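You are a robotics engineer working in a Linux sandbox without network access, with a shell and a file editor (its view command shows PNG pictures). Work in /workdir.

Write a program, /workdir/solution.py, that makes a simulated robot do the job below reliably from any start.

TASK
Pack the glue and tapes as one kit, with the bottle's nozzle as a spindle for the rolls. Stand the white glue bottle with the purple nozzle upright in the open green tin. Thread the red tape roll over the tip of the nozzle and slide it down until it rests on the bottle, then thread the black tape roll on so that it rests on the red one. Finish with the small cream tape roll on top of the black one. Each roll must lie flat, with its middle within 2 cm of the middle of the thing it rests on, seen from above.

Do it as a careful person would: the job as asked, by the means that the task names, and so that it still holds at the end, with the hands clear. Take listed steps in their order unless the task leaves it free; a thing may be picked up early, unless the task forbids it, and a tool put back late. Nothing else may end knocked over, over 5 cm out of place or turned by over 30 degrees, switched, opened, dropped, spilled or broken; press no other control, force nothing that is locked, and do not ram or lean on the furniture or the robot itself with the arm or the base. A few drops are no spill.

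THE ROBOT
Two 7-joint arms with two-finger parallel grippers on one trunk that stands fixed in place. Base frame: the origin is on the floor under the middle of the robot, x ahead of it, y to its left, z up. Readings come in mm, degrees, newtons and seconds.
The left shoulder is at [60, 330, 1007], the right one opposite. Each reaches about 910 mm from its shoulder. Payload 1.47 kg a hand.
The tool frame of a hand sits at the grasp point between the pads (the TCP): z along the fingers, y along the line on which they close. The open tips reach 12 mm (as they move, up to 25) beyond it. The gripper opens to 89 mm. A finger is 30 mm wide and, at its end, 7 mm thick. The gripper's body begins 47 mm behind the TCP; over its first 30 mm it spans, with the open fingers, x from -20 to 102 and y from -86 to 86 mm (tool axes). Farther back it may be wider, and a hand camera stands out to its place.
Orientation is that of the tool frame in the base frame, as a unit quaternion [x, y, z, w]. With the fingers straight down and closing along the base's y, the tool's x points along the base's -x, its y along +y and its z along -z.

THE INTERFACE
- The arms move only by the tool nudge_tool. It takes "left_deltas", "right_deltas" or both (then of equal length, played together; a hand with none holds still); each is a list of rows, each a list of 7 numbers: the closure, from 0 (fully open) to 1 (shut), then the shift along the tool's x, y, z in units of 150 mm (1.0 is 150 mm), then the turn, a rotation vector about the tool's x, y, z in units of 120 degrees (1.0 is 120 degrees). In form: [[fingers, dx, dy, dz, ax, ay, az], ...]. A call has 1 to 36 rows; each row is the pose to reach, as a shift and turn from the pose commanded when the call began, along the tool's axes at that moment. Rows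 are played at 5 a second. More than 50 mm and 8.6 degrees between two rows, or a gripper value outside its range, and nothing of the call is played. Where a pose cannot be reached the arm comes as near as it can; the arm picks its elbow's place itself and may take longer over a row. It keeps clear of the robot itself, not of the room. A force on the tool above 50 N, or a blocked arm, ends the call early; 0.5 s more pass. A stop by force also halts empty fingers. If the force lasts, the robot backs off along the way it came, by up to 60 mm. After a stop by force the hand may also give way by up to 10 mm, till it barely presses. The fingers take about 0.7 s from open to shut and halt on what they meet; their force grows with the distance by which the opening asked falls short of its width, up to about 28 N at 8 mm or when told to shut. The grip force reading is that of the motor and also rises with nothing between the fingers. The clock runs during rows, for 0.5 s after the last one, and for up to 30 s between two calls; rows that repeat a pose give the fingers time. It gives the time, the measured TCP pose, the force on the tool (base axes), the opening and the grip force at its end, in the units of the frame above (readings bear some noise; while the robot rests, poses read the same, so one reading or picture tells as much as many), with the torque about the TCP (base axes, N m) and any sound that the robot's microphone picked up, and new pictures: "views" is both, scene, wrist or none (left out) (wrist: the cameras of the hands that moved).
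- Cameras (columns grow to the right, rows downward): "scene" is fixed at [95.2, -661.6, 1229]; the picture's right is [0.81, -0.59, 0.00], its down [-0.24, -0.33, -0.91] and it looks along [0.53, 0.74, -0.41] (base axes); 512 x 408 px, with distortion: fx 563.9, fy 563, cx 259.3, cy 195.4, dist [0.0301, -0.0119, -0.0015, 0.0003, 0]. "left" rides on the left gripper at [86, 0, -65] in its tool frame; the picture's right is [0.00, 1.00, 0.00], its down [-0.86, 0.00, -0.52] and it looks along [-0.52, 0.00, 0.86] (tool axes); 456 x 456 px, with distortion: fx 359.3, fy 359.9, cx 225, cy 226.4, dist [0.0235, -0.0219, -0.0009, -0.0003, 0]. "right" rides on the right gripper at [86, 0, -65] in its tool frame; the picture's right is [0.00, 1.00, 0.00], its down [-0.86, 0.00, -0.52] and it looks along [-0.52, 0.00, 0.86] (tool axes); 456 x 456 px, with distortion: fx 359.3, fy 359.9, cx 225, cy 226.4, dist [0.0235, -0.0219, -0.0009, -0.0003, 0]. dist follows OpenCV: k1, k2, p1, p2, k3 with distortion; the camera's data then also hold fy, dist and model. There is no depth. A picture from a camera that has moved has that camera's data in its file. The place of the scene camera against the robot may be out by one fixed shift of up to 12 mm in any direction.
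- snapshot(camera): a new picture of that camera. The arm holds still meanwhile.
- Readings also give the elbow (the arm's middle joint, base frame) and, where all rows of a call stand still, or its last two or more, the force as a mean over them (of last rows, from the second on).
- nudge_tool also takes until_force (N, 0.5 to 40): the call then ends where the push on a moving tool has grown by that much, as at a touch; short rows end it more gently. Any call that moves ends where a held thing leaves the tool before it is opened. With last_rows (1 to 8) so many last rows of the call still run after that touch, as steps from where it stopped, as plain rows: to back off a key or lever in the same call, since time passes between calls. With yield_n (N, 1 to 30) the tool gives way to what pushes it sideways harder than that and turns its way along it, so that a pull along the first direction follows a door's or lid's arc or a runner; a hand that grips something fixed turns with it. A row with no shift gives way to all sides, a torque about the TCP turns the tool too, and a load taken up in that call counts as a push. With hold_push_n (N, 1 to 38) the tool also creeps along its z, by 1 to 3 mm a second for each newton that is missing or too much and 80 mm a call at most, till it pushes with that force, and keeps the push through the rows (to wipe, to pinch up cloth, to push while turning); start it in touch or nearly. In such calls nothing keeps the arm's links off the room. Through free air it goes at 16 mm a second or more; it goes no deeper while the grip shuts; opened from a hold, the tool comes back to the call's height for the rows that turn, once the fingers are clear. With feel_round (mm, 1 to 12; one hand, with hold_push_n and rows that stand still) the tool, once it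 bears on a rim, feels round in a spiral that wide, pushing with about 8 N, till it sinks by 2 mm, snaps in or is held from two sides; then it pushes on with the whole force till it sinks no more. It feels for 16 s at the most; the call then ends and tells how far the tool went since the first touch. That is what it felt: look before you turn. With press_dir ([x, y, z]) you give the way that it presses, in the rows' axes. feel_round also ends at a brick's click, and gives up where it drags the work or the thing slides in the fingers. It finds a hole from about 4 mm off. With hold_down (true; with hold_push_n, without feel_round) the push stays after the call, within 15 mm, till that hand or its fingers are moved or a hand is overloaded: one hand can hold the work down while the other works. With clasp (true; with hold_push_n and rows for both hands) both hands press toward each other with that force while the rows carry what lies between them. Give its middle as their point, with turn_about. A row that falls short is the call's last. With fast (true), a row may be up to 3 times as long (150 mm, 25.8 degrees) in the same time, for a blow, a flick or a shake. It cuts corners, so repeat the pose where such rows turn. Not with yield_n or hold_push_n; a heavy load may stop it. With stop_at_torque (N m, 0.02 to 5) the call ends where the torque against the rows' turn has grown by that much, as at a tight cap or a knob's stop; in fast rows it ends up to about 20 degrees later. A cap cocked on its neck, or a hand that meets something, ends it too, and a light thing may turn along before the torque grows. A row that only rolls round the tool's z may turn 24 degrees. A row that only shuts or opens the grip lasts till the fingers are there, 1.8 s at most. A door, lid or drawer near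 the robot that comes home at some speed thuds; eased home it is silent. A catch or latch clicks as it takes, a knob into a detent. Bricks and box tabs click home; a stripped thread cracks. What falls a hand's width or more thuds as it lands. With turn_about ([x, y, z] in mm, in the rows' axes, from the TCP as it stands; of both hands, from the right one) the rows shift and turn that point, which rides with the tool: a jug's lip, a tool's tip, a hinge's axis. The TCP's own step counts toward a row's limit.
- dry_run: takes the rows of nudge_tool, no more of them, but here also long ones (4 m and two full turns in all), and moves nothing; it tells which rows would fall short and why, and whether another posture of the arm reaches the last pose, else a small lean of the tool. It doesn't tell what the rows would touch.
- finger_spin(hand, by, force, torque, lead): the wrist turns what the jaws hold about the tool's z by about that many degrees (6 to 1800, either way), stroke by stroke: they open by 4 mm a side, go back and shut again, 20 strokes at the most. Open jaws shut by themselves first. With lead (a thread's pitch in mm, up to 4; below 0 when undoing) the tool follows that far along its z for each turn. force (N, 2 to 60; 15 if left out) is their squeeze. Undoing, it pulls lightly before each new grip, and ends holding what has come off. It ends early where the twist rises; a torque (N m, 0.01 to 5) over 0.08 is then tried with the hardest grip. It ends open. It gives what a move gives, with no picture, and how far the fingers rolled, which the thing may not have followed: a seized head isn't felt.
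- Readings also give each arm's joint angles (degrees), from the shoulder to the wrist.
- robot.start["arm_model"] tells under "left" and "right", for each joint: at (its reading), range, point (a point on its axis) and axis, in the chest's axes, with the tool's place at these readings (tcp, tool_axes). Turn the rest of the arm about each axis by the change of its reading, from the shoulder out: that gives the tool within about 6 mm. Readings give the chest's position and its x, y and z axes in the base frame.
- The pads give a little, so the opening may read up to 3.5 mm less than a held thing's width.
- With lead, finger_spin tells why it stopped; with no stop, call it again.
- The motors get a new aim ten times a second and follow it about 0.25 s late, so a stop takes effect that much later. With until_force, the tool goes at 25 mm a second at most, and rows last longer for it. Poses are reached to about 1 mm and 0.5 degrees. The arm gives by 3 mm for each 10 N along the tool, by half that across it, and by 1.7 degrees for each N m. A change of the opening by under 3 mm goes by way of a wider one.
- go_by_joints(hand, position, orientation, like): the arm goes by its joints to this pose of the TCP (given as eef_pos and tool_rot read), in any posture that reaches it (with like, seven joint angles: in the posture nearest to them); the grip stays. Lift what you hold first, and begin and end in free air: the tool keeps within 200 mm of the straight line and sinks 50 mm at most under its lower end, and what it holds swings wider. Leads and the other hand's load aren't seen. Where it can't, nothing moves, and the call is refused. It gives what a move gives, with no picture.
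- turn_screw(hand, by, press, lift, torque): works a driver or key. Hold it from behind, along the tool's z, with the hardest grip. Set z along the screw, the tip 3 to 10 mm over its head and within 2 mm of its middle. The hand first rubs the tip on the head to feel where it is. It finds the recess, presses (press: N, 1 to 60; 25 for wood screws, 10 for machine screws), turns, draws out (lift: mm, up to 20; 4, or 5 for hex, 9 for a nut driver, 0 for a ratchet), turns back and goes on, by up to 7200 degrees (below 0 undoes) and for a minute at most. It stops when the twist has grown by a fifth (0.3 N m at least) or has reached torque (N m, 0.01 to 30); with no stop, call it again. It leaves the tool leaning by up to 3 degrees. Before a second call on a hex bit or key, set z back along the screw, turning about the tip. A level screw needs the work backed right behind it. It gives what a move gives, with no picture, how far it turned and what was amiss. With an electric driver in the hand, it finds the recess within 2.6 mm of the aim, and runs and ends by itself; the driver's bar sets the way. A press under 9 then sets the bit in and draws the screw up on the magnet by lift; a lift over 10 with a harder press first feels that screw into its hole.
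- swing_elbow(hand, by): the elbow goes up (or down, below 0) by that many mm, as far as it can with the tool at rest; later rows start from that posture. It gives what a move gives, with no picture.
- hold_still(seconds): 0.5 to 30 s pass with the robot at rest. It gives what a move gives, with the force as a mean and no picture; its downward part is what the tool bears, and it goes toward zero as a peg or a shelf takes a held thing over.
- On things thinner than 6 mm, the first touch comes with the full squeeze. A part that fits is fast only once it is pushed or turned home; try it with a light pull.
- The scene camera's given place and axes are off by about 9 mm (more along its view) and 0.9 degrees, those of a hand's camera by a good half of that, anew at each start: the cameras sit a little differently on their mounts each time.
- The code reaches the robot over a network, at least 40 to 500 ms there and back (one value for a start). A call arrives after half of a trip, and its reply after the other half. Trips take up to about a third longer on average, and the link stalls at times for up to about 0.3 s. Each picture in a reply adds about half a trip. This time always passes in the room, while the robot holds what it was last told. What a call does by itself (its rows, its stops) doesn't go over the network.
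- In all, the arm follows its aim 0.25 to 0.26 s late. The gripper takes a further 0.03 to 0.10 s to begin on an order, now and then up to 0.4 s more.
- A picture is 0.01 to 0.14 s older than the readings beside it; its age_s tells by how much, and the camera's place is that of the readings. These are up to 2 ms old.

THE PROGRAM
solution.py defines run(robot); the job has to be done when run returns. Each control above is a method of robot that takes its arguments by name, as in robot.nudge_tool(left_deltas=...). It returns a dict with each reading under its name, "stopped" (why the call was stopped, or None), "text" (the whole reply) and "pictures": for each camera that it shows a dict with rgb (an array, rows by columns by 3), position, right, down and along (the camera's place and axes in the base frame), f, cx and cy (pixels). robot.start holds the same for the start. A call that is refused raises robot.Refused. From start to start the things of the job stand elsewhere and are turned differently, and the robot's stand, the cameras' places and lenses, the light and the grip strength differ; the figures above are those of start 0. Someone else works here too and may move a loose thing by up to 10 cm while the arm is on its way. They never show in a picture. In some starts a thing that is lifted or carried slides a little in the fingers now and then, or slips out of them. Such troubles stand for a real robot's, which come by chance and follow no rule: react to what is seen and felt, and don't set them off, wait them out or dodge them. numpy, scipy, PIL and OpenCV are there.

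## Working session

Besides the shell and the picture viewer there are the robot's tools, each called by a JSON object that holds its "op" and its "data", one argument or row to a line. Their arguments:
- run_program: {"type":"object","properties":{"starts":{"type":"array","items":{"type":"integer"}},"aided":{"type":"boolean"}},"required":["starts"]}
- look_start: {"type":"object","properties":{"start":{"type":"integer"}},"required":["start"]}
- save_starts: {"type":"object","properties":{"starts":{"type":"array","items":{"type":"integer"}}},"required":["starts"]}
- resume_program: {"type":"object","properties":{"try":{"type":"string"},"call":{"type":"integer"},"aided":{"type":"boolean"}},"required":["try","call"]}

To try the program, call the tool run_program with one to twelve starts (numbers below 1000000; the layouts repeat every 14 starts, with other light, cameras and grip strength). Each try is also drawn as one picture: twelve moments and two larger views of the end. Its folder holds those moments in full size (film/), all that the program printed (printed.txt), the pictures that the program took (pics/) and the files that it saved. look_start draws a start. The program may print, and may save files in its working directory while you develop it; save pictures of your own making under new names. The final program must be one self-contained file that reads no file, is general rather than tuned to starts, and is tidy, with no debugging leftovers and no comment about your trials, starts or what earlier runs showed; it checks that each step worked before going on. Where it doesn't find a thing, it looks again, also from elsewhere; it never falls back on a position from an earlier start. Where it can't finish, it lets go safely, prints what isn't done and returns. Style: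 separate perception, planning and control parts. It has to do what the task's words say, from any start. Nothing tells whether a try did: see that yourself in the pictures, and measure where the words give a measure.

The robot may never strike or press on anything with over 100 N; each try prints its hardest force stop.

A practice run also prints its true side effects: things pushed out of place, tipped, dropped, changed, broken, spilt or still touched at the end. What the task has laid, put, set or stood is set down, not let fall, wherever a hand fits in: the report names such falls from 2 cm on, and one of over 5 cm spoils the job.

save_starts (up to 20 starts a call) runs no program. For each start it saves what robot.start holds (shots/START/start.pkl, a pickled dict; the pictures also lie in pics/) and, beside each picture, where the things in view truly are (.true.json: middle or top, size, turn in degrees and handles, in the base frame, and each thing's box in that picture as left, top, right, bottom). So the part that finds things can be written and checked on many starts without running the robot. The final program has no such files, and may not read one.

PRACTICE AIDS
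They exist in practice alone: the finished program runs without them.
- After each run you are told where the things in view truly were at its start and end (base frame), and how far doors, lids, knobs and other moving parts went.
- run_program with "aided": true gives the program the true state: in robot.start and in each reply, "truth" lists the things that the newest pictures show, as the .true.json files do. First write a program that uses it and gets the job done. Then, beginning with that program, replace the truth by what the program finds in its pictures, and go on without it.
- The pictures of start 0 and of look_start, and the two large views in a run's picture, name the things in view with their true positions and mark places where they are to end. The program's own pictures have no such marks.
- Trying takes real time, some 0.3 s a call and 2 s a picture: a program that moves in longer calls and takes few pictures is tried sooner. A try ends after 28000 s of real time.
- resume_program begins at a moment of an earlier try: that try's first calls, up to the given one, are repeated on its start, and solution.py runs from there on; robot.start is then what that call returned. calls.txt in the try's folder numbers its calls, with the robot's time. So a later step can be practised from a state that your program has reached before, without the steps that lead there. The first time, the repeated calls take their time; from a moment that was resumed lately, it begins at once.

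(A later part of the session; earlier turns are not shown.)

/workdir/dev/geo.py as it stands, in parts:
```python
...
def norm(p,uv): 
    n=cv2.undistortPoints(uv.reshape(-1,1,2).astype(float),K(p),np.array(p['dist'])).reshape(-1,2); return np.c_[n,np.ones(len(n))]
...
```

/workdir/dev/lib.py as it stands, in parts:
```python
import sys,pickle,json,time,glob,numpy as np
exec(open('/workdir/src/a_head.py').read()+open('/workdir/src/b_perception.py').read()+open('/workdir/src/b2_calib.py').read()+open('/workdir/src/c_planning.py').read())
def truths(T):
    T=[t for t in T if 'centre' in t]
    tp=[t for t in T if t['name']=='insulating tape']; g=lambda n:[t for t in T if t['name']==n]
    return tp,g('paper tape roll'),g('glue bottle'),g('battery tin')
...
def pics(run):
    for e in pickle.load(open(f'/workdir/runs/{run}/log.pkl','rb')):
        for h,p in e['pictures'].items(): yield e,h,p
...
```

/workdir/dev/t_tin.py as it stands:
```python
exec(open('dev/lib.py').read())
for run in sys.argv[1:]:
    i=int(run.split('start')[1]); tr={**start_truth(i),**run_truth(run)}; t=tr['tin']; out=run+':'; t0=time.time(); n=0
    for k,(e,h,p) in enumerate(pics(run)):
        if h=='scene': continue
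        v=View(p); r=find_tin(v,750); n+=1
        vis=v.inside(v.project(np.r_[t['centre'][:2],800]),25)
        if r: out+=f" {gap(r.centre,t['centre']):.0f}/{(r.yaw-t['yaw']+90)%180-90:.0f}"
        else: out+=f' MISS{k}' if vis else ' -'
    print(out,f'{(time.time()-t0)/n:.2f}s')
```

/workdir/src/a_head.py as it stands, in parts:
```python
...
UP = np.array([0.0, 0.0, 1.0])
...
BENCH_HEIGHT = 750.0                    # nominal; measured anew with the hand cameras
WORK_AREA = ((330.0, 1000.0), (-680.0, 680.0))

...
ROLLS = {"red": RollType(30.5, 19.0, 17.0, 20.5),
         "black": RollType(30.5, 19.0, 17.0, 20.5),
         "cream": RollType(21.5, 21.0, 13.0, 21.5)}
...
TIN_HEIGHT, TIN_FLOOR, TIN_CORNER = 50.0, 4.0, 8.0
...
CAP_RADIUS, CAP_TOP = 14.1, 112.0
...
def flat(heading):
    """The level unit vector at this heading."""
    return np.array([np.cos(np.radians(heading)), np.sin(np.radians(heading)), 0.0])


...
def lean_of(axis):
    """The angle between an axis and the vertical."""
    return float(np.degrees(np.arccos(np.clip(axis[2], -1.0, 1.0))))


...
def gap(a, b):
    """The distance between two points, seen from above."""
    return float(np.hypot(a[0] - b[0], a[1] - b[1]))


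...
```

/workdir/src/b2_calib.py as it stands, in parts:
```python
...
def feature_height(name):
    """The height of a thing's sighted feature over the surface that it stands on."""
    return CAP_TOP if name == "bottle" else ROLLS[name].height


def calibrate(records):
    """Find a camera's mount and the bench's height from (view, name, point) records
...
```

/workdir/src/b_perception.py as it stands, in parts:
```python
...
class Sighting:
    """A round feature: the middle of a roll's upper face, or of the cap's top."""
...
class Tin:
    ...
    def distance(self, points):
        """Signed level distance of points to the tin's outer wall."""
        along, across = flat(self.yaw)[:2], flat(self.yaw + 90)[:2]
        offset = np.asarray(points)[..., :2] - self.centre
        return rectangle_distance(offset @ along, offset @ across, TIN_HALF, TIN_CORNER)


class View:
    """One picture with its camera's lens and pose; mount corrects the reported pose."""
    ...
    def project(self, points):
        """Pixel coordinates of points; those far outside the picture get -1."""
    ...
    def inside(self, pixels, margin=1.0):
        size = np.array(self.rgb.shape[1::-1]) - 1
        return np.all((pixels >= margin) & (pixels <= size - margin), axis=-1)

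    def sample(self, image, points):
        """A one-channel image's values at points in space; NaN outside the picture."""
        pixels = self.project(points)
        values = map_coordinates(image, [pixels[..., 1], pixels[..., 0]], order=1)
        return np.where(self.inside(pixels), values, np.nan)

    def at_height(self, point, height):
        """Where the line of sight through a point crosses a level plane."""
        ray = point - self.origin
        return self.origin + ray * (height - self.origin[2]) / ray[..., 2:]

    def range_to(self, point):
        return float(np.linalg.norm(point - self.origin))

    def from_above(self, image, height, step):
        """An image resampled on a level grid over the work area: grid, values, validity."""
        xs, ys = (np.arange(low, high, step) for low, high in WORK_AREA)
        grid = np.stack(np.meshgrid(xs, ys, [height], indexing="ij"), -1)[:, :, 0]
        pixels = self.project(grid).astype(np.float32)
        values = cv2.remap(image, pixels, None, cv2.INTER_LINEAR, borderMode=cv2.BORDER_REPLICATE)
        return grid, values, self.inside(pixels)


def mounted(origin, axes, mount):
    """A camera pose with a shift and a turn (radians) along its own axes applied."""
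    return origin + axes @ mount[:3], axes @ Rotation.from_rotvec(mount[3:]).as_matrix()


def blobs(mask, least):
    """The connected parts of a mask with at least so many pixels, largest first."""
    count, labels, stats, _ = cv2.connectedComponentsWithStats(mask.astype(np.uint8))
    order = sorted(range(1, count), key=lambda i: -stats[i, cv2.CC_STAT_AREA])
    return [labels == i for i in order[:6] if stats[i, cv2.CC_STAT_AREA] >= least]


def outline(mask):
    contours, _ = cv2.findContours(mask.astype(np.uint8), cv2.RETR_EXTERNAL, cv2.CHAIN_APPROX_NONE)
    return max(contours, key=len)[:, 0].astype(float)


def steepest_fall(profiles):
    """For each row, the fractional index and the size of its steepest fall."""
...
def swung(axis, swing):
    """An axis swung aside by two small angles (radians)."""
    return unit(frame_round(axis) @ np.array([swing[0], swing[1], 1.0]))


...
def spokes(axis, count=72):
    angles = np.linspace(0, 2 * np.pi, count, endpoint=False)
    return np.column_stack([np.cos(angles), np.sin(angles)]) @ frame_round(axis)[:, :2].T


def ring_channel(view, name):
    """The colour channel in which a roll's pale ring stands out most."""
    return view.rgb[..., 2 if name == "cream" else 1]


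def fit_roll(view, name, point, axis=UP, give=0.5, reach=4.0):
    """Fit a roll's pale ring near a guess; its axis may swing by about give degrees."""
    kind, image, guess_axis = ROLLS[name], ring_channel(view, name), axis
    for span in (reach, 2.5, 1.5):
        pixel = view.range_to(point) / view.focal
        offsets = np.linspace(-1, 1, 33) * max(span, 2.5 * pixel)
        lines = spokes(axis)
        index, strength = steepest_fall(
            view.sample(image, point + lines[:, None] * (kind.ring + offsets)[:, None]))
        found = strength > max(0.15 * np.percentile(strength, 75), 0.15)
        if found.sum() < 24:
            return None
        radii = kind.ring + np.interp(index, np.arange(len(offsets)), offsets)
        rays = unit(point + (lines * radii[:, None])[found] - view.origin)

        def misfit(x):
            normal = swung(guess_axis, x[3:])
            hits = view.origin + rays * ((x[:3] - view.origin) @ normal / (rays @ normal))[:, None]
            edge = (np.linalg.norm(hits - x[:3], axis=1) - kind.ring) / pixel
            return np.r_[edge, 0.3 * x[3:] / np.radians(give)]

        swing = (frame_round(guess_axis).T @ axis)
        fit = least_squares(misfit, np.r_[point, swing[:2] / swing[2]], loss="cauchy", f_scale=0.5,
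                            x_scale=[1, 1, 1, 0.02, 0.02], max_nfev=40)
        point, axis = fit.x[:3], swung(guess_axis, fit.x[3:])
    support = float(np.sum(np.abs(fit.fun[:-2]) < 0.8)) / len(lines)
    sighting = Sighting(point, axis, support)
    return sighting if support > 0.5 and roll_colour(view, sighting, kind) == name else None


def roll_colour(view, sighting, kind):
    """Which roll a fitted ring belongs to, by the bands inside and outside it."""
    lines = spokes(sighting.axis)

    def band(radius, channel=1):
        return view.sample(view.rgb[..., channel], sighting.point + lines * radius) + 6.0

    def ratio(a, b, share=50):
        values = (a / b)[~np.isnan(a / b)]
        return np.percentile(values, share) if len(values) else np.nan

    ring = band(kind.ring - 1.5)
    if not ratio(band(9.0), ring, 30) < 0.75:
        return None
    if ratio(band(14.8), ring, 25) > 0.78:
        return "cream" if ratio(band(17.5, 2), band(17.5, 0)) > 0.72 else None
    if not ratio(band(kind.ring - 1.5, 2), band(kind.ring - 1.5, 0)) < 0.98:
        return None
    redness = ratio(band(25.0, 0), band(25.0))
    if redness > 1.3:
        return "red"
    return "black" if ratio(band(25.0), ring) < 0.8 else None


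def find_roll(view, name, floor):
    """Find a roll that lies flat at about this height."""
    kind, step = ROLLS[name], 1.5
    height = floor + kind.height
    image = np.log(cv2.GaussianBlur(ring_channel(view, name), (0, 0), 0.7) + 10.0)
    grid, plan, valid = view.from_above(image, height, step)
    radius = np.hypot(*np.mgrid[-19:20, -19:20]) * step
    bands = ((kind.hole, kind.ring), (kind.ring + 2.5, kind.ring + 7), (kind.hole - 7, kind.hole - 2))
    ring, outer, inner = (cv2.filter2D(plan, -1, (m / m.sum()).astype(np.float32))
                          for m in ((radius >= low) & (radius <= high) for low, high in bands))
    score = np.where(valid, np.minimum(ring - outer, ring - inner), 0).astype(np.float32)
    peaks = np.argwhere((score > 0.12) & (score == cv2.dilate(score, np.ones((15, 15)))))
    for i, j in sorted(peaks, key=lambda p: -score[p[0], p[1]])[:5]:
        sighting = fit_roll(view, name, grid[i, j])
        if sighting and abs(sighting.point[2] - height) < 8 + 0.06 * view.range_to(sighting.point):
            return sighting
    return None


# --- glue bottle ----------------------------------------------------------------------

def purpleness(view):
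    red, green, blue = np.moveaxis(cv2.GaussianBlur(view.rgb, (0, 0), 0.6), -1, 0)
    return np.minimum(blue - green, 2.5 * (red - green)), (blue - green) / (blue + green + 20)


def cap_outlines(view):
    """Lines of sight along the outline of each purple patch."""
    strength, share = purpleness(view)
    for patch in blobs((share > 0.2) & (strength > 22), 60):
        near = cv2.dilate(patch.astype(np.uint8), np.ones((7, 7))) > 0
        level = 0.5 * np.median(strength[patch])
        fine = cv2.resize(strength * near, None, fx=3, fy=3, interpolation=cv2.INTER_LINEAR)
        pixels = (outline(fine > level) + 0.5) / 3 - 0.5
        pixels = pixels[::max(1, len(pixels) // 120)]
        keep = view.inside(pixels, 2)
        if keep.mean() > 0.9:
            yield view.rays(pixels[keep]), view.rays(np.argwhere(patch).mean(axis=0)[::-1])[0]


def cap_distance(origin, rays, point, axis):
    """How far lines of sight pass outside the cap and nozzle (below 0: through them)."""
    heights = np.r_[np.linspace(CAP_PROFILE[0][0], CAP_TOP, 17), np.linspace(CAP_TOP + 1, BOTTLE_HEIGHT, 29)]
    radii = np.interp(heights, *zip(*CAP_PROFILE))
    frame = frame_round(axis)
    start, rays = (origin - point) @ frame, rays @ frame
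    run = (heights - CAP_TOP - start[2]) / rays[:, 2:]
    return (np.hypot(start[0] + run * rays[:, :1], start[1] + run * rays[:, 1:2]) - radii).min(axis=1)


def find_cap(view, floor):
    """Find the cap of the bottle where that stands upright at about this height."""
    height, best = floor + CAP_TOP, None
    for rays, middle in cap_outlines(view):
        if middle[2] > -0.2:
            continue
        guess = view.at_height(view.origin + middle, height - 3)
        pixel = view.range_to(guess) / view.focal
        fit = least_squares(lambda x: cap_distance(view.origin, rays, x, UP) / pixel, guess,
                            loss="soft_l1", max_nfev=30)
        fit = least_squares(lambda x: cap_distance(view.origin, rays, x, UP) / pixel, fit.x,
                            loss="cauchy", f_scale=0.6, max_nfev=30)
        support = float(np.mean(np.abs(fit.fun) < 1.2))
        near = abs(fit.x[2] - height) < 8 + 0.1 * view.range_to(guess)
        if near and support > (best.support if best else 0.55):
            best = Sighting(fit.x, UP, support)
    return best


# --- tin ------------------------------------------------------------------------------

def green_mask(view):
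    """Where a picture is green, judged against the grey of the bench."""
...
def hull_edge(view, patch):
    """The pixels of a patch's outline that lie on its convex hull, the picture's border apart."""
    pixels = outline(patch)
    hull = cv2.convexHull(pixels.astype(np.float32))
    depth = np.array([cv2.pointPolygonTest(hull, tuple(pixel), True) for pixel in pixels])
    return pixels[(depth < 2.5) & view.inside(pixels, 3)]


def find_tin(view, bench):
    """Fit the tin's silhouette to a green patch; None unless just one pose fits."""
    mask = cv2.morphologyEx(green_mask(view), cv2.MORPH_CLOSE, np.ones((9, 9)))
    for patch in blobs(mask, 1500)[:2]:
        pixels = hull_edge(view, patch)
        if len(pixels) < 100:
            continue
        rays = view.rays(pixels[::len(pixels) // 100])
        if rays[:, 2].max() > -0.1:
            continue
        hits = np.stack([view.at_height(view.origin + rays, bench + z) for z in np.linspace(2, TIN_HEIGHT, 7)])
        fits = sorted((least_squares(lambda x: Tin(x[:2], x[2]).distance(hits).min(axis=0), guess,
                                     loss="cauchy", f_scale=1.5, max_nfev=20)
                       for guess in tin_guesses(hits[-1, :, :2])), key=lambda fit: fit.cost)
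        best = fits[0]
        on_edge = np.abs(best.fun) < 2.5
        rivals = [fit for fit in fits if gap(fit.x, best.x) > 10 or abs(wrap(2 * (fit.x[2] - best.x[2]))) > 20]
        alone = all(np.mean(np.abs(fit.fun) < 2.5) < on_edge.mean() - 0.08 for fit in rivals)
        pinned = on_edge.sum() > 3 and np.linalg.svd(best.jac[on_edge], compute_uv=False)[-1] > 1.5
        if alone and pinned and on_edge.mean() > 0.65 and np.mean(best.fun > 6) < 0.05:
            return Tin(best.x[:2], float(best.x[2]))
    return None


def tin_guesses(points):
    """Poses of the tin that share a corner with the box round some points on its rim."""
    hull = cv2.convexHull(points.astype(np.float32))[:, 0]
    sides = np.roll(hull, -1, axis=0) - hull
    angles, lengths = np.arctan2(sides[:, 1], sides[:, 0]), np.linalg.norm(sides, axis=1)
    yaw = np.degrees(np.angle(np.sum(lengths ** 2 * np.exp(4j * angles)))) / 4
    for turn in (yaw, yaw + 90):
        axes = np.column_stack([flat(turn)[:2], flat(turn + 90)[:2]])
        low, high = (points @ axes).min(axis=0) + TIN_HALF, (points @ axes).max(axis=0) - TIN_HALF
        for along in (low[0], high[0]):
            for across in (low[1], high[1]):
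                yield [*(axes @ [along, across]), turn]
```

View /workdir/viz/a.png

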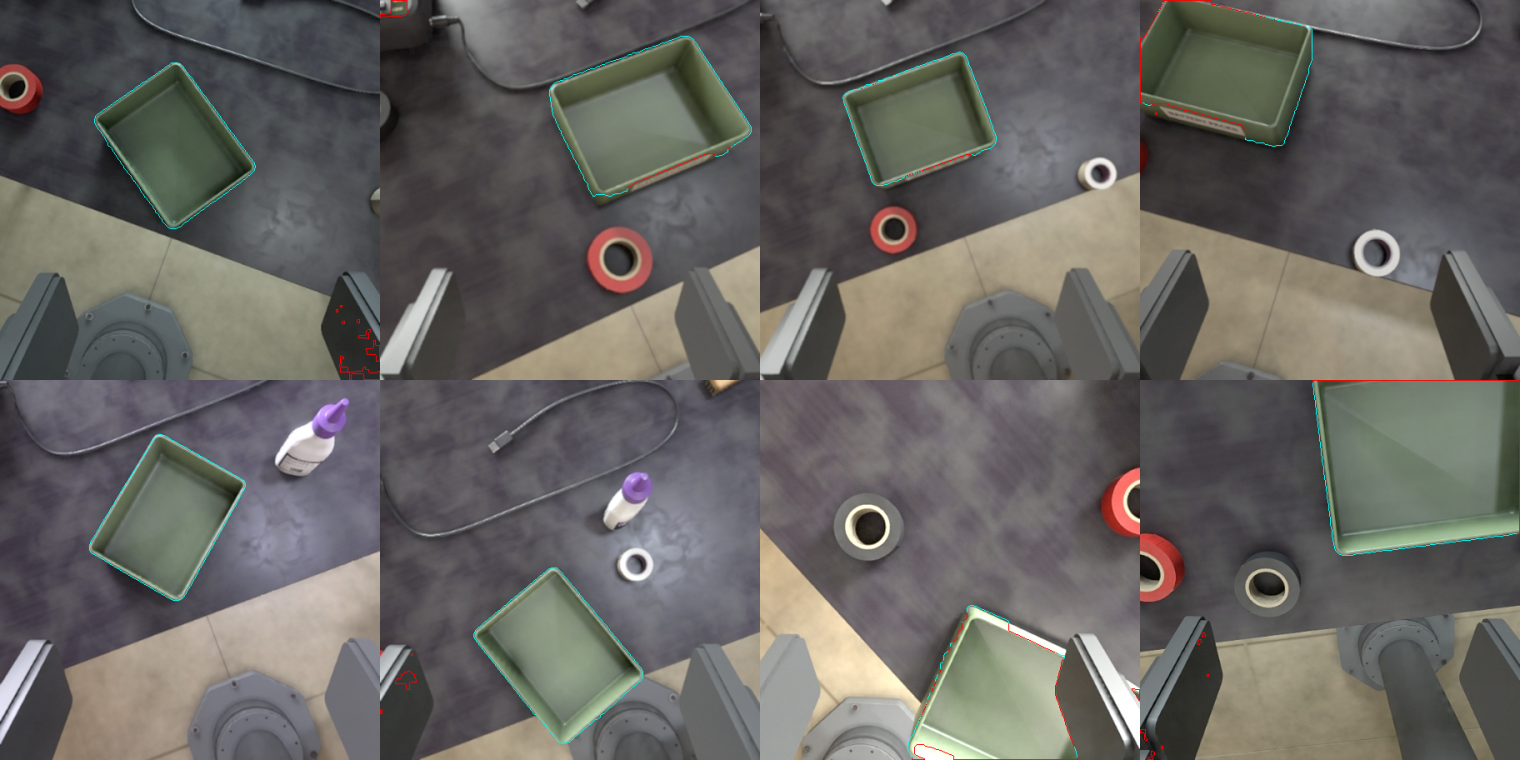

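```bash
cd /workdir; python - <<'EOF'
s=open('src/b_perception.py').read()
i=s.index('def find_tin(view, bench):'); j=s.index('def tin_guesses')
s=s[:i]+'''def find_tin(view, bench):
    """Fit the tin's silhouette to a green patch that shows at least three of its sides."""
    mask = cv2.morphologyEx(green_mask(view), cv2.MORPH_CLOSE, np.ones((9, 9)))
    for patch in blobs(mask, 1500)[:2]:
        pixels = hull_edge(view, patch)
        if len(pixels) < 100:
            continue
        rays = view.rays(pixels[::len(pixels) // 100])
        if rays[:, 2].max() > -0.1:
            continue
        hits = np.stack([view.at_height(view.origin + rays, bench + z) for z in np.linspace(2, TIN_HEIGHT, 7)])

        def misfit(x):                  # x[3] allows for a blurred or misjudged size
            return np.r_[Tin(x[:2], x[2]).distance(hits).min(axis=0) - 4 * np.tanh(x[3] / 4), 0.3 * x[3]]

        fit = min((least_squares(misfit, [*guess, 0.0], loss="cauchy", f_scale=1.5, max_nfev=20)
                   for guess in tin_guesses(hits[-1, :, :2])), key=lambda fit: fit.cost)
        tin, on_edge = Tin(fit.x[:2], float(fit.x[2])), np.abs(fit.fun[:-1]) < 2.5
        outward = -fit.jac[:-1][on_edge, :2]
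        sides = sum(np.sum(outward @ flat(tin.yaw + turn)[:2] > 0.97 * np.linalg.norm(outward, axis=1)) >= 6
                    for turn in (0, 90, 180, 270))
        if sides >= 3 and on_edge.mean() > 0.65 and np.mean(fit.fun > 6) < 0.05:
            return tin
    return None


'''+s[j:]
open('src/b_perception.py','w').write(s)
EOF
python dev/t_tin.py 007_start{2,3,4,6,7,8} 003_start0 > viz/s1.txt & python dev/t_tin.py 007_start{9,10,11,12,13} 004_start0 > viz/s2.txt; wait; cat viz/s1.txt viz/s2.txt
```

```text
007_start2: - - 4/1 5/1 9/1 6/1 - 4/1 - - 6/1 5/1 0.22s
007_start3: 2/-0 - 2/0 MISS3 - 1/-0 - - - - - 7/-1 0.19s
007_start4: 3/0 - - MISS3 - 2/1 - - - - - 7/1 0.25s
007_start6: 7/1 10/0 12/-0 11/-0 9/-0 8/0 1/0 1/-0 - - 3/-1 2/-0 0.27s
007_start7: - - - - - 3/0 - - - - - 4/-0 0.13s
007_start8: - - - MISS3 - 3/-0 6/0 - - - - 1/-0 0.21s
003_start0: - - 9/0 - - - - 14/-1 - - - - - - 0.20s
007_start9: 7/-1 - MISS2 6/-1 10/-0 8/-1 - 7/-0 - - 7/-0 6/-0 0.21s
007_start10: 8/-1 - 6/-1 MISS3 - 3/-1 - - - - - 3/-1 0.24s
007_start11: MISS0 - - - - 4/-0 - 2/-0 - - 4/-0 3/-1 0.29s
007_start12: 5/-1 - - 26/-88 - 6/-1 - - - - 6/-1 6/-1 0.20s
007_start13: - - - - - 2/0 9/-1 - - - - 10/-1 0.20s
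004_start0: - 4/-0 - - - - - 8/1 8/1 8/1 8/1 - - - - - 2/-0 2/-0 2/-0 3/-0 3/-0 2/-0 - - - - - 2/-0 2/-0 2/-0 2/0 2/-0 2/-0 - - - - - 8/0 8/1 7/1 8/1 8/1 8/1 0.21s
```

```bash
cd /workdir; python - <<'EOF'
s=open('src/b_perception.py').read()

s=s.replace('''        if sides >= 3 and on_edge.mean() > 0.65 and np.mean(fit.fun > 6) < 0.05:
''','''        in_view = view.inside(view.project(np.r_[tin.centre, bench + TIN_HEIGHT]), 70)
        if in_view and sides >= 3 and on_edge.mean() > 0.65 and np.mean(fit.fun > 6) < 0.05:
''')

i=s.index('    def from_above'); j=s.index('def mounted')
s=s[:i]+'''    def from_above(self, image, height, step):
        """An image resampled on a level grid over the work area: grid, values, validity."""
        rays = self.rays(np.array([[0, 0], [0, 1], [1, 0], [1, 1]]) * self.rgb.shape[1::-1])
        corners = self.origin + rays * (self.origin[2] - height) / np.maximum(-rays[:, 2:], 0.01)
        xs, ys = (np.arange(np.clip(seen.min(), low, high - 60), np.clip(seen.max(), low + 60, high) + 60, step)
                  for seen, (low, high) in zip(corners.T, WORK_AREA))
        grid = np.stack(np.meshgrid(xs, ys, [height], indexing="ij"), -1)[:, :, 0]
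        pixels = self.project(grid).astype(np.float32)
        values = cv2.remap(image, pixels, None, cv2.INTER_LINEAR, borderMode=cv2.BORDER_REPLICATE)
        return grid, values, self.inside(pixels)


'''+s[j:]

s=s.replace('''return sighting if support > 0.5 and roll_colour''','''return sighting if support > 0.68 and roll_colour''')

i=s.index('def find_roll'); j=s.index('# --- glue bottle')
s=s[:i]+'''def find_roll(view, name, floor, give=0.5):
    """Find a roll that lies at about this height, flat to about give degrees."""
    kind, step = ROLLS[name], 1.5
    height = floor + kind.height
    image = np.log(cv2.GaussianBlur(ring_channel(view, name), (0, 0), 0.7) + 10.0)
    grid, plan, valid = view.from_above(image, height, step)
    radius = np.hypot(*np.mgrid[-19:20, -19:20]) * step
    bands = ((kind.hole, kind.ring), (kind.ring + 2.5, kind.ring + 7), (kind.hole - 7, kind.hole - 2))
    ring, outer, inner = (cv2.filter2D(plan, -1, (m / m.sum()).astype(np.float32))
                          for m in ((radius >= low) & (radius <= high) for low, high in bands))
    score = np.where(valid, np.minimum(ring - outer, ring - inner), 0).astype(np.float32)
    peaks = np.argwhere((score > 0.1) & (score == cv2.dilate(score, np.ones((15, 15)))))
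    for i, j in sorted(peaks, key=lambda p: -score[p[0], p[1]])[:6]:
        sighting = fit_roll(view, name, grid[i, j], give=give)
        if sighting and abs(sighting.point[2] - height) < 10 + 0.04 * view.range_to(sighting.point):
            return sighting
    return None


'''+s[j:]

i=s.index('def find_cap'); j=s.index('# --- tin')
s=s[:i]+'''def find_cap(view, floor, give=0.5):
    """Find the cap of the bottle where that stands at about this height, upright to about
    give degrees."""
    height, best = floor + CAP_TOP, None
    for rays, middle in cap_outlines(view):
        if middle[2] > -0.2:
            continue
        guess = view.at_height(view.origin + middle, height - 3)
        pixel = view.range_to(guess) / view.focal

        def misfit(x):
            return np.r_[cap_distance(view.origin, rays, x[:3], swung(UP, x[3:])) / pixel,
                         0.5 * x[3:] / np.radians(give)]

        scale = [1, 1, 1, 0.02, 0.02]
        fit = least_squares(misfit, np.r_[guess, 0, 0], loss="soft_l1", x_scale=scale, max_nfev=30)
        fit = least_squares(misfit, fit.x, loss="cauchy", f_scale=0.6, x_scale=scale, max_nfev=30)
        support = float(np.mean(np.abs(fit.fun[:-2]) < max(1.2, 0.6 / pixel)))
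        near = abs(fit.x[2] - height) < 10 + 0.07 * view.range_to(guess)
        if near and support > (best.support if best else 0.55):
            best = Sighting(fit.x[:3], swung(UP, fit.x[3:]), support)
    return best


def nozzle_at(view, tip, leeway):
    """Whether something purple shows within leeway of where the nozzle's tip should be."""
    strength, share = purpleness(view)
    points = tip - 3 * UP + np.linspace(0, leeway, 5)[:, None, None] * spokes(UP, 16)
    return bool(np.sum((view.sample(share, points) > 0.15) & (view.sample(strength, points) > 12)) >= 4)


def find(view, name, floor, give=0.5):
    """Find the bottle's cap or a roll, standing on a level at about this height."""
    return find_cap(view, floor, give) if name == "bottle" else find_roll(view, name, floor, give)


'''+s[j:]
open('src/b_perception.py','w').write(s)
s=open('src/a_head.py').read()
s=s.replace("WORK_AREA = ((330.0, 1000.0), (-680.0, 680.0))","WORK_AREA = ((280.0, 1000.0), (-700.0, 700.0))")
open('src/a_head.py','w').write(s)
EOF
cat > dev/t_x.py <<'EOF'
exec(open('dev/lib.py').read())
np.set_printoptions(precision=1,suppress=True,linewidth=200)
for k,(e,h,p) in enumerate(pics('004_start0')):
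    if h=='scene': continue
    v=View(p); tp,cr,bo,ti=truths(e['truth']); out=f"{k} {h[0]} w{e[h+'_gripper_width']:.0f}"; t0=time.time()
    for n,t in [('bottle',b) for b in bo]+[('cream',c) for c in cr]+[(nn,t) for t in tp for nn in('red','black')]:
        fl=t['foot_top_z'][0]
        if gap(t['centre'],e[h+'_eef_pos'])>90: continue
        r=find(v,n,fl,10)
        if r and gap(r.point,t['centre'])<30: out+=f" | {n[:3]} {r.point-np.r_[t['centre'][:2],fl+feature_height(n)]} l{lean_of(r.axis):.1f}/{t['tilt']} s{r.support:.2f}"
        elif n in('bottle','cream'): out+=f' | {n[:3]} MISS'
    print(out)
EOF
python dev/t_x.py
```

```text
0 r w89 | cre [-5.9  3.6  6.9] l1.1/0 s1.00
1 l w89 | red [ 1.   2.2 -6.7] l7.2/0 s1.00
2 r w58 | bot [-7.2  1.   6. ] l3.5/0 s0.87
3 r w58 | bot [-6.7  1.   6. ] l3.7/0 s0.85
4 r w58 | bot [-6.5  0.6  4. ] l4.3/0 s0.67
5 r w30 | bot [-8.7  0.9  1. ] l2.3/1 s0.58
6 r w30 | bot [-8.9  0.7  0.4] l2.1/1 s0.56
8 r w30 | bot MISS
9 r w30 | bot MISS
10 r w58 | bot [-7.  -0.6  3.3] l2.1/0 s0.79
12 r w58 | bot [-7.1 -0.4  4.3] l2.4/0 s0.88
13 l w89 | red [ 0.2  1.8 -5. ] l1.2/0 s1.00
14 l w79 | red [ 7.7  4.9 -4.2] l0.8/0 s1.00
15 l w79
16 l w0
17 l w0
18 l w0 | bot [0.9 2.4 0.5] l1.0/0 s0.84
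19 l w0 | bot MISS
20 l w0 | bot MISS
22 l w0 | bot MISS
23 l w77 | bot [ 2.   2.3 -1. ] l4.0/0 s0.85
25 l w77 | bot [ 1.8  1.9 -0.8] l3.9/0 s0.85
26 l w89 | bla [ 0.5  1.7 -5.2] l0.8/0 s1.00
27 l w79 | bla [-0.2  1.6 -3.8] l0.3/0 s1.00
28 l w79 | bla [-0.6  2.3 -4. ] l0.1/0 s1.00
29 l w61 | bla [-0.8  2.5 -3.8] l0.2/0 s1.00
30 l w61 | bla [ 0.   1.9 -3.6] l0.2/0 s1.00
31 l w61 | bot [0.9 2.3 1. ] l1.1/0 s0.86 | bla [ 0.4  2.6 -3.3] l0.2/0 s1.00
32 l w61 | bot MISS | bla [-0.2  2.3 -3.4] l0.5/0 s1.00
33 l w61 | bot MISS | bla [-0.3  2.1 -4.2] l0.4/0 s1.00
35 l w61 | bot MISS | bla [ 0.1  2.4 -3.6] l0.2/0 s0.96
36 l w77 | bot [ 0.1  3.4 -4. ] l1.4/0 s0.72 | bla [-0.9  2.3  0.2] l5.1/5 s0.86
38 l w77 | bot [1.7 1.9 0.2] l4.6/0 s0.85 | bla [-0.8  1.8 -0.3] l4.9/5 s1.00
39 r w89 | cre [-6.8  3.3  6.3] l1.7/0 s1.00
40 r w60 | cre [-6.2  3.1  4.8] l0.4/0 s0.99
41 r w60 | cre MISS
42 r w41 | cre MISS
43 r w41 | cre MISS
44 r w41 | bot [-7.4 -0.3  8.4] l3.6/0 s0.87 | cre MISS | bla [-8.9 -0.6  7.1] l5.3/5 s1.00
45 r w41 | bot MISS | cre MISS
46 r w41 | bot MISS | cre MISS
48 r w41 | bot [5.3 3.  9.2] l27.4/0 s0.71 | cre MISS
49 r w58 | bot [ 5.6  3.7 10.8] l25.0/0 s0.70 | cre MISS
51 r w58 | bot MISS | cre [-7.5 -0.7  4.2] l0.6/0 s0.89
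```

```bash
cd /workdir; cat > dev/t_x.py <<'EOF'
exec(open('dev/lib.py').read())
P=list(pics('004_start0')); ims=[]
for k in (41,43,44,46,48,51,9,22):
    v=View(P[k][2]); im=v.rgb[...,::-1].astype(np.uint8).copy()
    for rays,mid in cap_outlines(v):
        for x,y in v.project(v.origin+100*rays): im[int(y+.5),int(x+.5)]=(0,255,255)
    ims.append(im)
cv2.imwrite('viz/a.png',np.vstack([np.hstack(ims[i:i+4]) for i in range(0,len(ims),4)]))
EOF
python dev/t_x.py
```

```text
(no output)
```

View /workdir/viz/a.png

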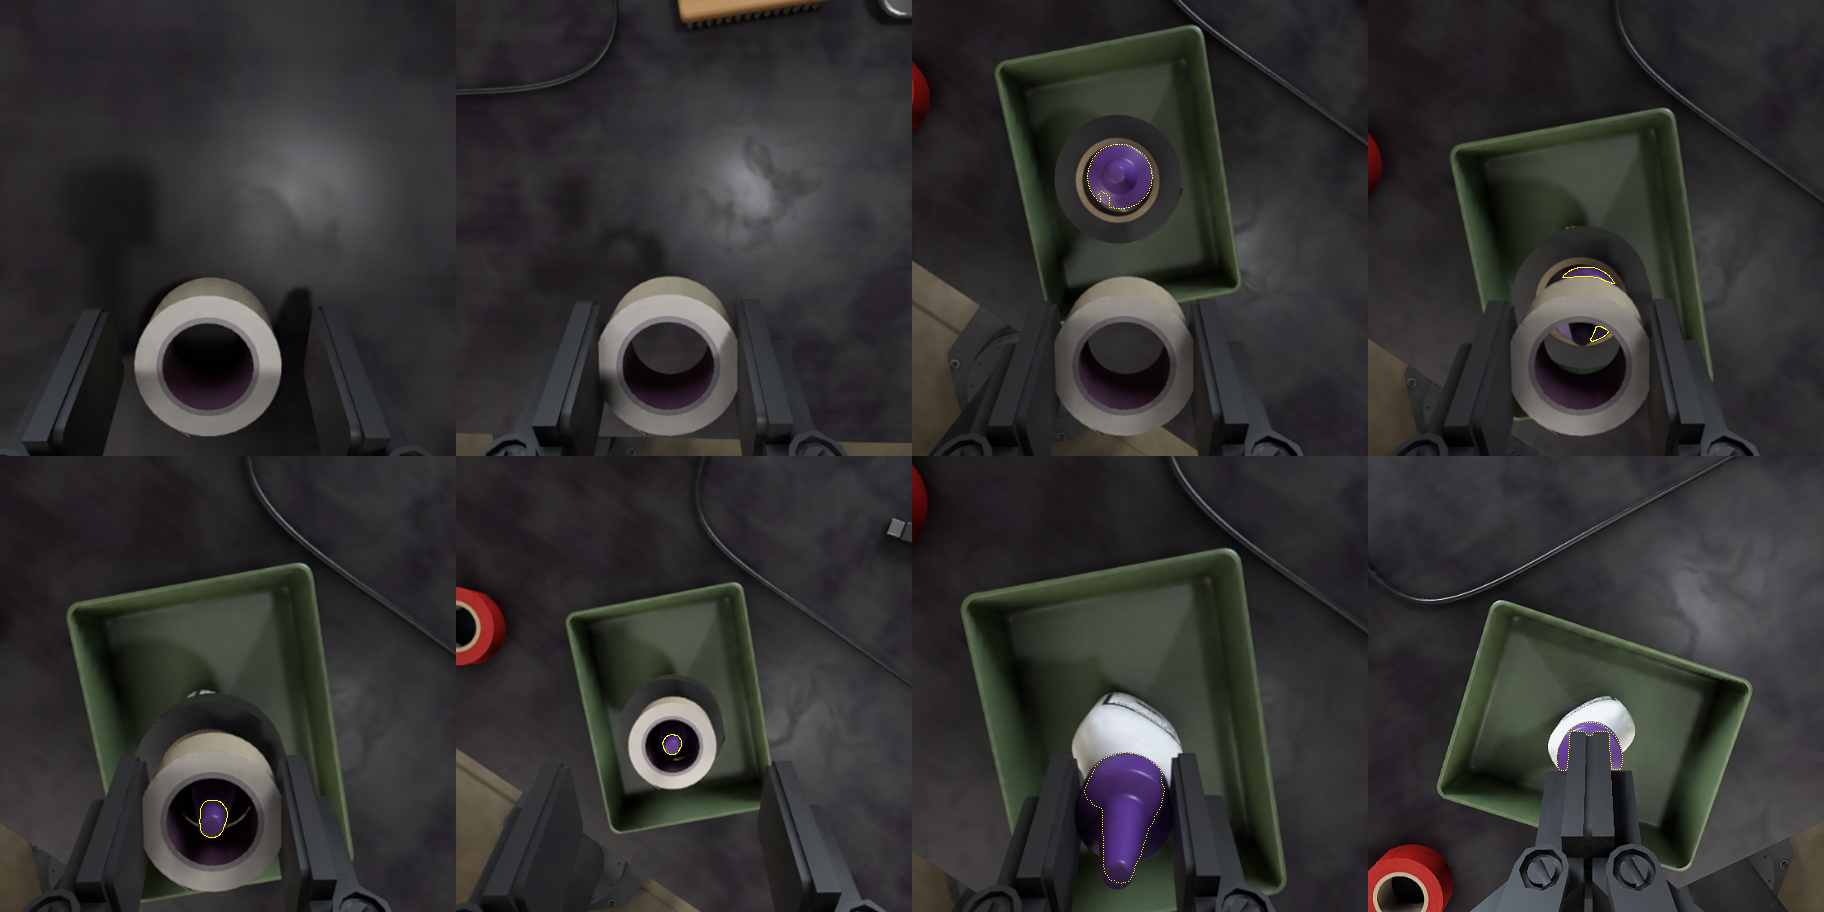

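```bash
cd /workdir; cat > dev/t_x.py <<'EOF'
exec(open('dev/lib.py').read())
np.set_printoptions(precision=1,suppress=True,linewidth=200)
P=list(pics('004_start0')); 
rec=[]
for run,ks in(('004_start0',(0,39,40)),('003_start0',range(14))):
    Q=list(pics(run))
    for k in ks:
        e,h,p=Q[k]
        if h!='right': continue
        v=View(p); r=find_roll(v,'cream',750)
        if r and gap(r.point,(610,-310))<15: rec.append((v,'cream',r.point))
m,b,mis=calibrate(rec); print(len(rec),m,np.degrees(m[3:]),b,mis)
ims=[]
for k in (40,41,43,51):
    e,h,p=P[k]; v=View(p,m); t=truths(e['truth'])[1][0]; c=np.r_[t['centre'][:2],t['foot_top_z'][1]]
    g=c+np.stack(np.meshgrid(np.arange(-28,28,.125),np.arange(-28,28,.125),[0]),-1)[:,:,0]
    im=cv2.remap(v.rgb[...,::-1].astype(np.uint8),v.project(g).astype(np.float32),None,cv2.INTER_CUBIC)
    ims.append(im)
    for R,sg,ch in((21.2,1,2),(13,-1,1)):
        q=c.copy()
        for it in range(3):
            L=spokes(UP,24); off=np.linspace(-2,2,41)*(1.5 if it==0 else .8)
            i,s=steepest_fall(sg*v.sample(v.rgb[...,ch],q+L[:,None]*(R+off)[:,None])); rr=R+np.interp(i,np.arange(41),off)
            q=q+2*(L*(rr-np.median(rr))[:,None]).mean(0)
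        print(k,t['yaw'],q-c,rr)
cv2.imwrite('viz/a.png',np.hstack(ims))
EOF
python dev/t_x.py
```

```text
4 [ 1.4 -1.3  0.3  0.   0.   0. ] [0.2 0.1 0.7] 754.6565795178057 [0.1 0.4 0.1 0.1]
40 150.0 [-1.6  1.5  0. ] [21.5 21.6 21.5 21.1 20.7 21.6 22.6 21.6 22.5 20.8 22.2 20.7 20.4 20.  21.7 19.9 22.6 21.9 20.8 19.9 19.8 20.3 20.7 21.1]
40 150.0 [-3.7  0.9  0. ] [12.9 11.6 12.  12.4 13.2 13.9 14.4 11.6 12.3 14.1 13.1 12.4 13.6 13.5 14.4 14.3 13.6 12.8 12.2 11.7 11.5 12.9 12.8 12.9]
41 150.0 [-0.3  1.1  0. ] [21.7 21.6 21.4 20.8 20.3 20.9 22.5 21.4 19.9 21.4 19.9 20.4 22.4 19.9 21.9 22.2 20.6 21.9 20.3 19.6 19.7 20.2 21.  21.4]
41 150.0 [-0.4  0.3  0. ] [12.6 13.9 12.2 11.7 12.9 12.4 14.  11.7 14.1 12.4 13.8 13.5 13.  11.9 12.3 12.7 14.1 12.4 12.8 11.6 14.5 13.4 13.3 12.8]
43 147.0 [0.2 2.3 0. ] [21.6 21.5 21.1 20.5 19.9 20.4 21.6 22.1 20.8 21.2 19.9 20.4 20.5 19.8 21.4 21.  19.8 21.1 20.2 19.7 19.8 20.5 21.1 21.5]
43 147.0 [-2.7  1.8  0. ] [11.8 12.1 12.5 11.5 12.2 13.2 14.2 14.1 12.3 13.6 13.5 11.7 11.6 12.6 13.6 11.9 14.4 13.4 12.4 11.6 12.7 12.2 11.8 11.7]
51 -178.0 [-3.1  0.4  0. ] [21.2 21.3 21.6 21.7 21.4 21.2 20.4 21.1 21.9 22.6 21.8 21.1 21.8 21.9 19.8 19.9 22.2 21.1 22.7 22.3 21.2 20.4 20.2 20.7]
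51 -178.0 [-4.  -0.8  0. ] [12.2 12.  12.3 12.5 11.5 11.6 12.3 13.3 14.1 14.5 12.6 14.4 14.3 14.4 14.2 13.8 14.4 14.4 13.9 12.9 12.  11.6 12.7 12.4]
```

View /workdir/viz/a.png

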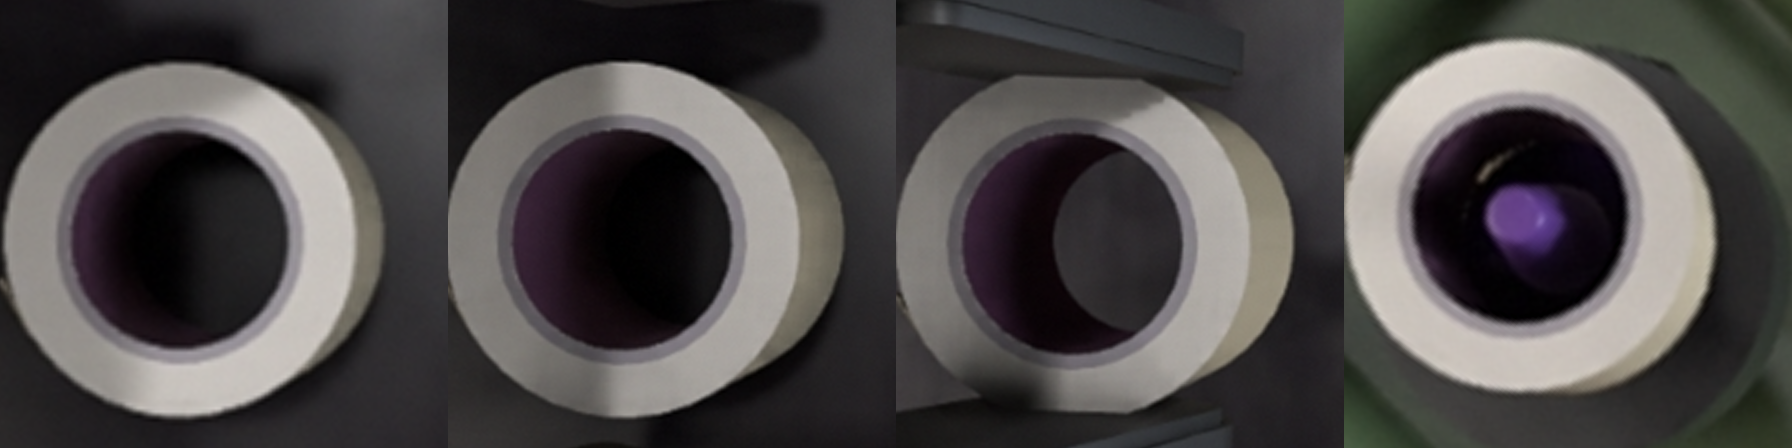

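```bash
cd /workdir; python - <<'EOF'
s=open('src/b_perception.py').read()
s=s.replace("if ratio(band(14.8), ring, 25) > 0.78:","if ratio(band(15.8), ring, 25) > 0.78:")
i=s.index('def purpleness'); j=s.index('def cap_distance')
s=s[:i]+'''def purpleness(view):
    """How purple each pixel is: as a difference of levels, and as a share of its brightness."""
    red, green, blue = np.moveaxis(cv2.GaussianBlur(view.rgb, (0, 0), 0.6), -1, 0)
    strength = np.minimum(blue - green, np.minimum(4.0 * (red - green), 3.0 * (blue - red)))
    return strength, strength / (blue + green + 12)


def cap_outlines(view):
    """Lines of sight along the outline of each purple patch, and through its middle."""
    strength, share = purpleness(view)
    for patch in blobs((share > 0.22) & (strength > 22), 60):
        level = np.maximum(strength / np.median(strength[patch]) / 0.5, share / np.median(share[patch]) / 0.66)
        whole = next(part for part in blobs(cv2.dilate((level > 1).astype(np.uint8), np.ones((3, 3))), 1, patch))
        fine = cv2.resize(level * whole, None, fx=3, fy=3, interpolation=cv2.INTER_LINEAR)
        pixels = (outline(fine > 1) + 0.5) / 3 - 0.5
        pixels = pixels[::max(1, len(pixels) // 120)]
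        keep = view.inside(pixels, 2)
        if keep.mean() > 0.85:
            yield view.rays(pixels[keep]), view.rays(np.argwhere(patch).mean(axis=0)[::-1])[0]


'''+s[j:]
s=s.replace('''        whole = next(part for part in blobs(cv2.dilate((level > 1).astype(np.uint8), np.ones((3, 3))), 1, patch))
        fine = cv2.resize(level * whole, None''','''        _, labels = cv2.connectedComponents(cv2.dilate((level > 1).astype(np.uint8), np.ones((3, 3))))
        whole = labels == np.bincount(labels[patch]).argmax()
        fine = cv2.resize(level * whole, None''')
open('src/b_perception.py','w').write(s)
EOF
cat > dev/t_x.py <<'EOF'
exec(open('dev/lib.py').read())
P=list(pics('004_start0')); ims=[]
Q=[P[k] for k in (2,4,6,9,31,44,48,33)]
for i in (2,3,4,6,7,8,9,10,11,12,13): Q.append(list(pics(f'007_start{i}'))[6])
for e,h,p in Q:
    v=View(p); im=v.rgb[...,::-1].astype(np.uint8).copy(); c=None
    for rays,mid in cap_outlines(v):
        px=v.project(v.origin+100*rays)
        if c is None: c=px.mean(0); r=max(np.ptp(px,axis=0).max()*0.65,30); pp=px
    if c is None: print('none'); continue
    k=300/(2*r); M=np.array([[k,0,150-k*c[0]],[0,k,150-k*c[1]]]); im=cv2.warpAffine(im,M,(300,300),flags=cv2.INTER_CUBIC)
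    st,sh=purpleness(v); m=(sh>0.22)&(st>22); print(np.median(v.rgb[m],axis=0),end=' ')
    for x,y in pp: cv2.circle(im,(int(150+k*(x-c[0])+.5),int(150+k*(y-c[1])+.5)),1,(0,255,255),-1)
    ims.append(im)
while len(ims)%6: ims.append(ims[0]*0)
cv2.imwrite('viz/a.png',np.vstack([np.hstack(ims[i:i+6]) for i in range(0,len(ims),6)]))
EOF
python dev/t_x.py
```

```text
[ 86.  54. 123.] [ 78.  48. 118.] [ 67.  41. 102.] [ 69.  42. 102.] [101.  66. 139.] [ 78.  49. 108.] [59. 37. 83.] [36. 23. 49.] [71. 46. 91.] [ 73.  46. 109.] [66. 47. 95.] [ 71.  45. 103.] [ 87.  61. 115.] [104.  65. 147.] none
[65. 38. 83.] [106.  67. 142.] [ 93.  62. 130.] none
```

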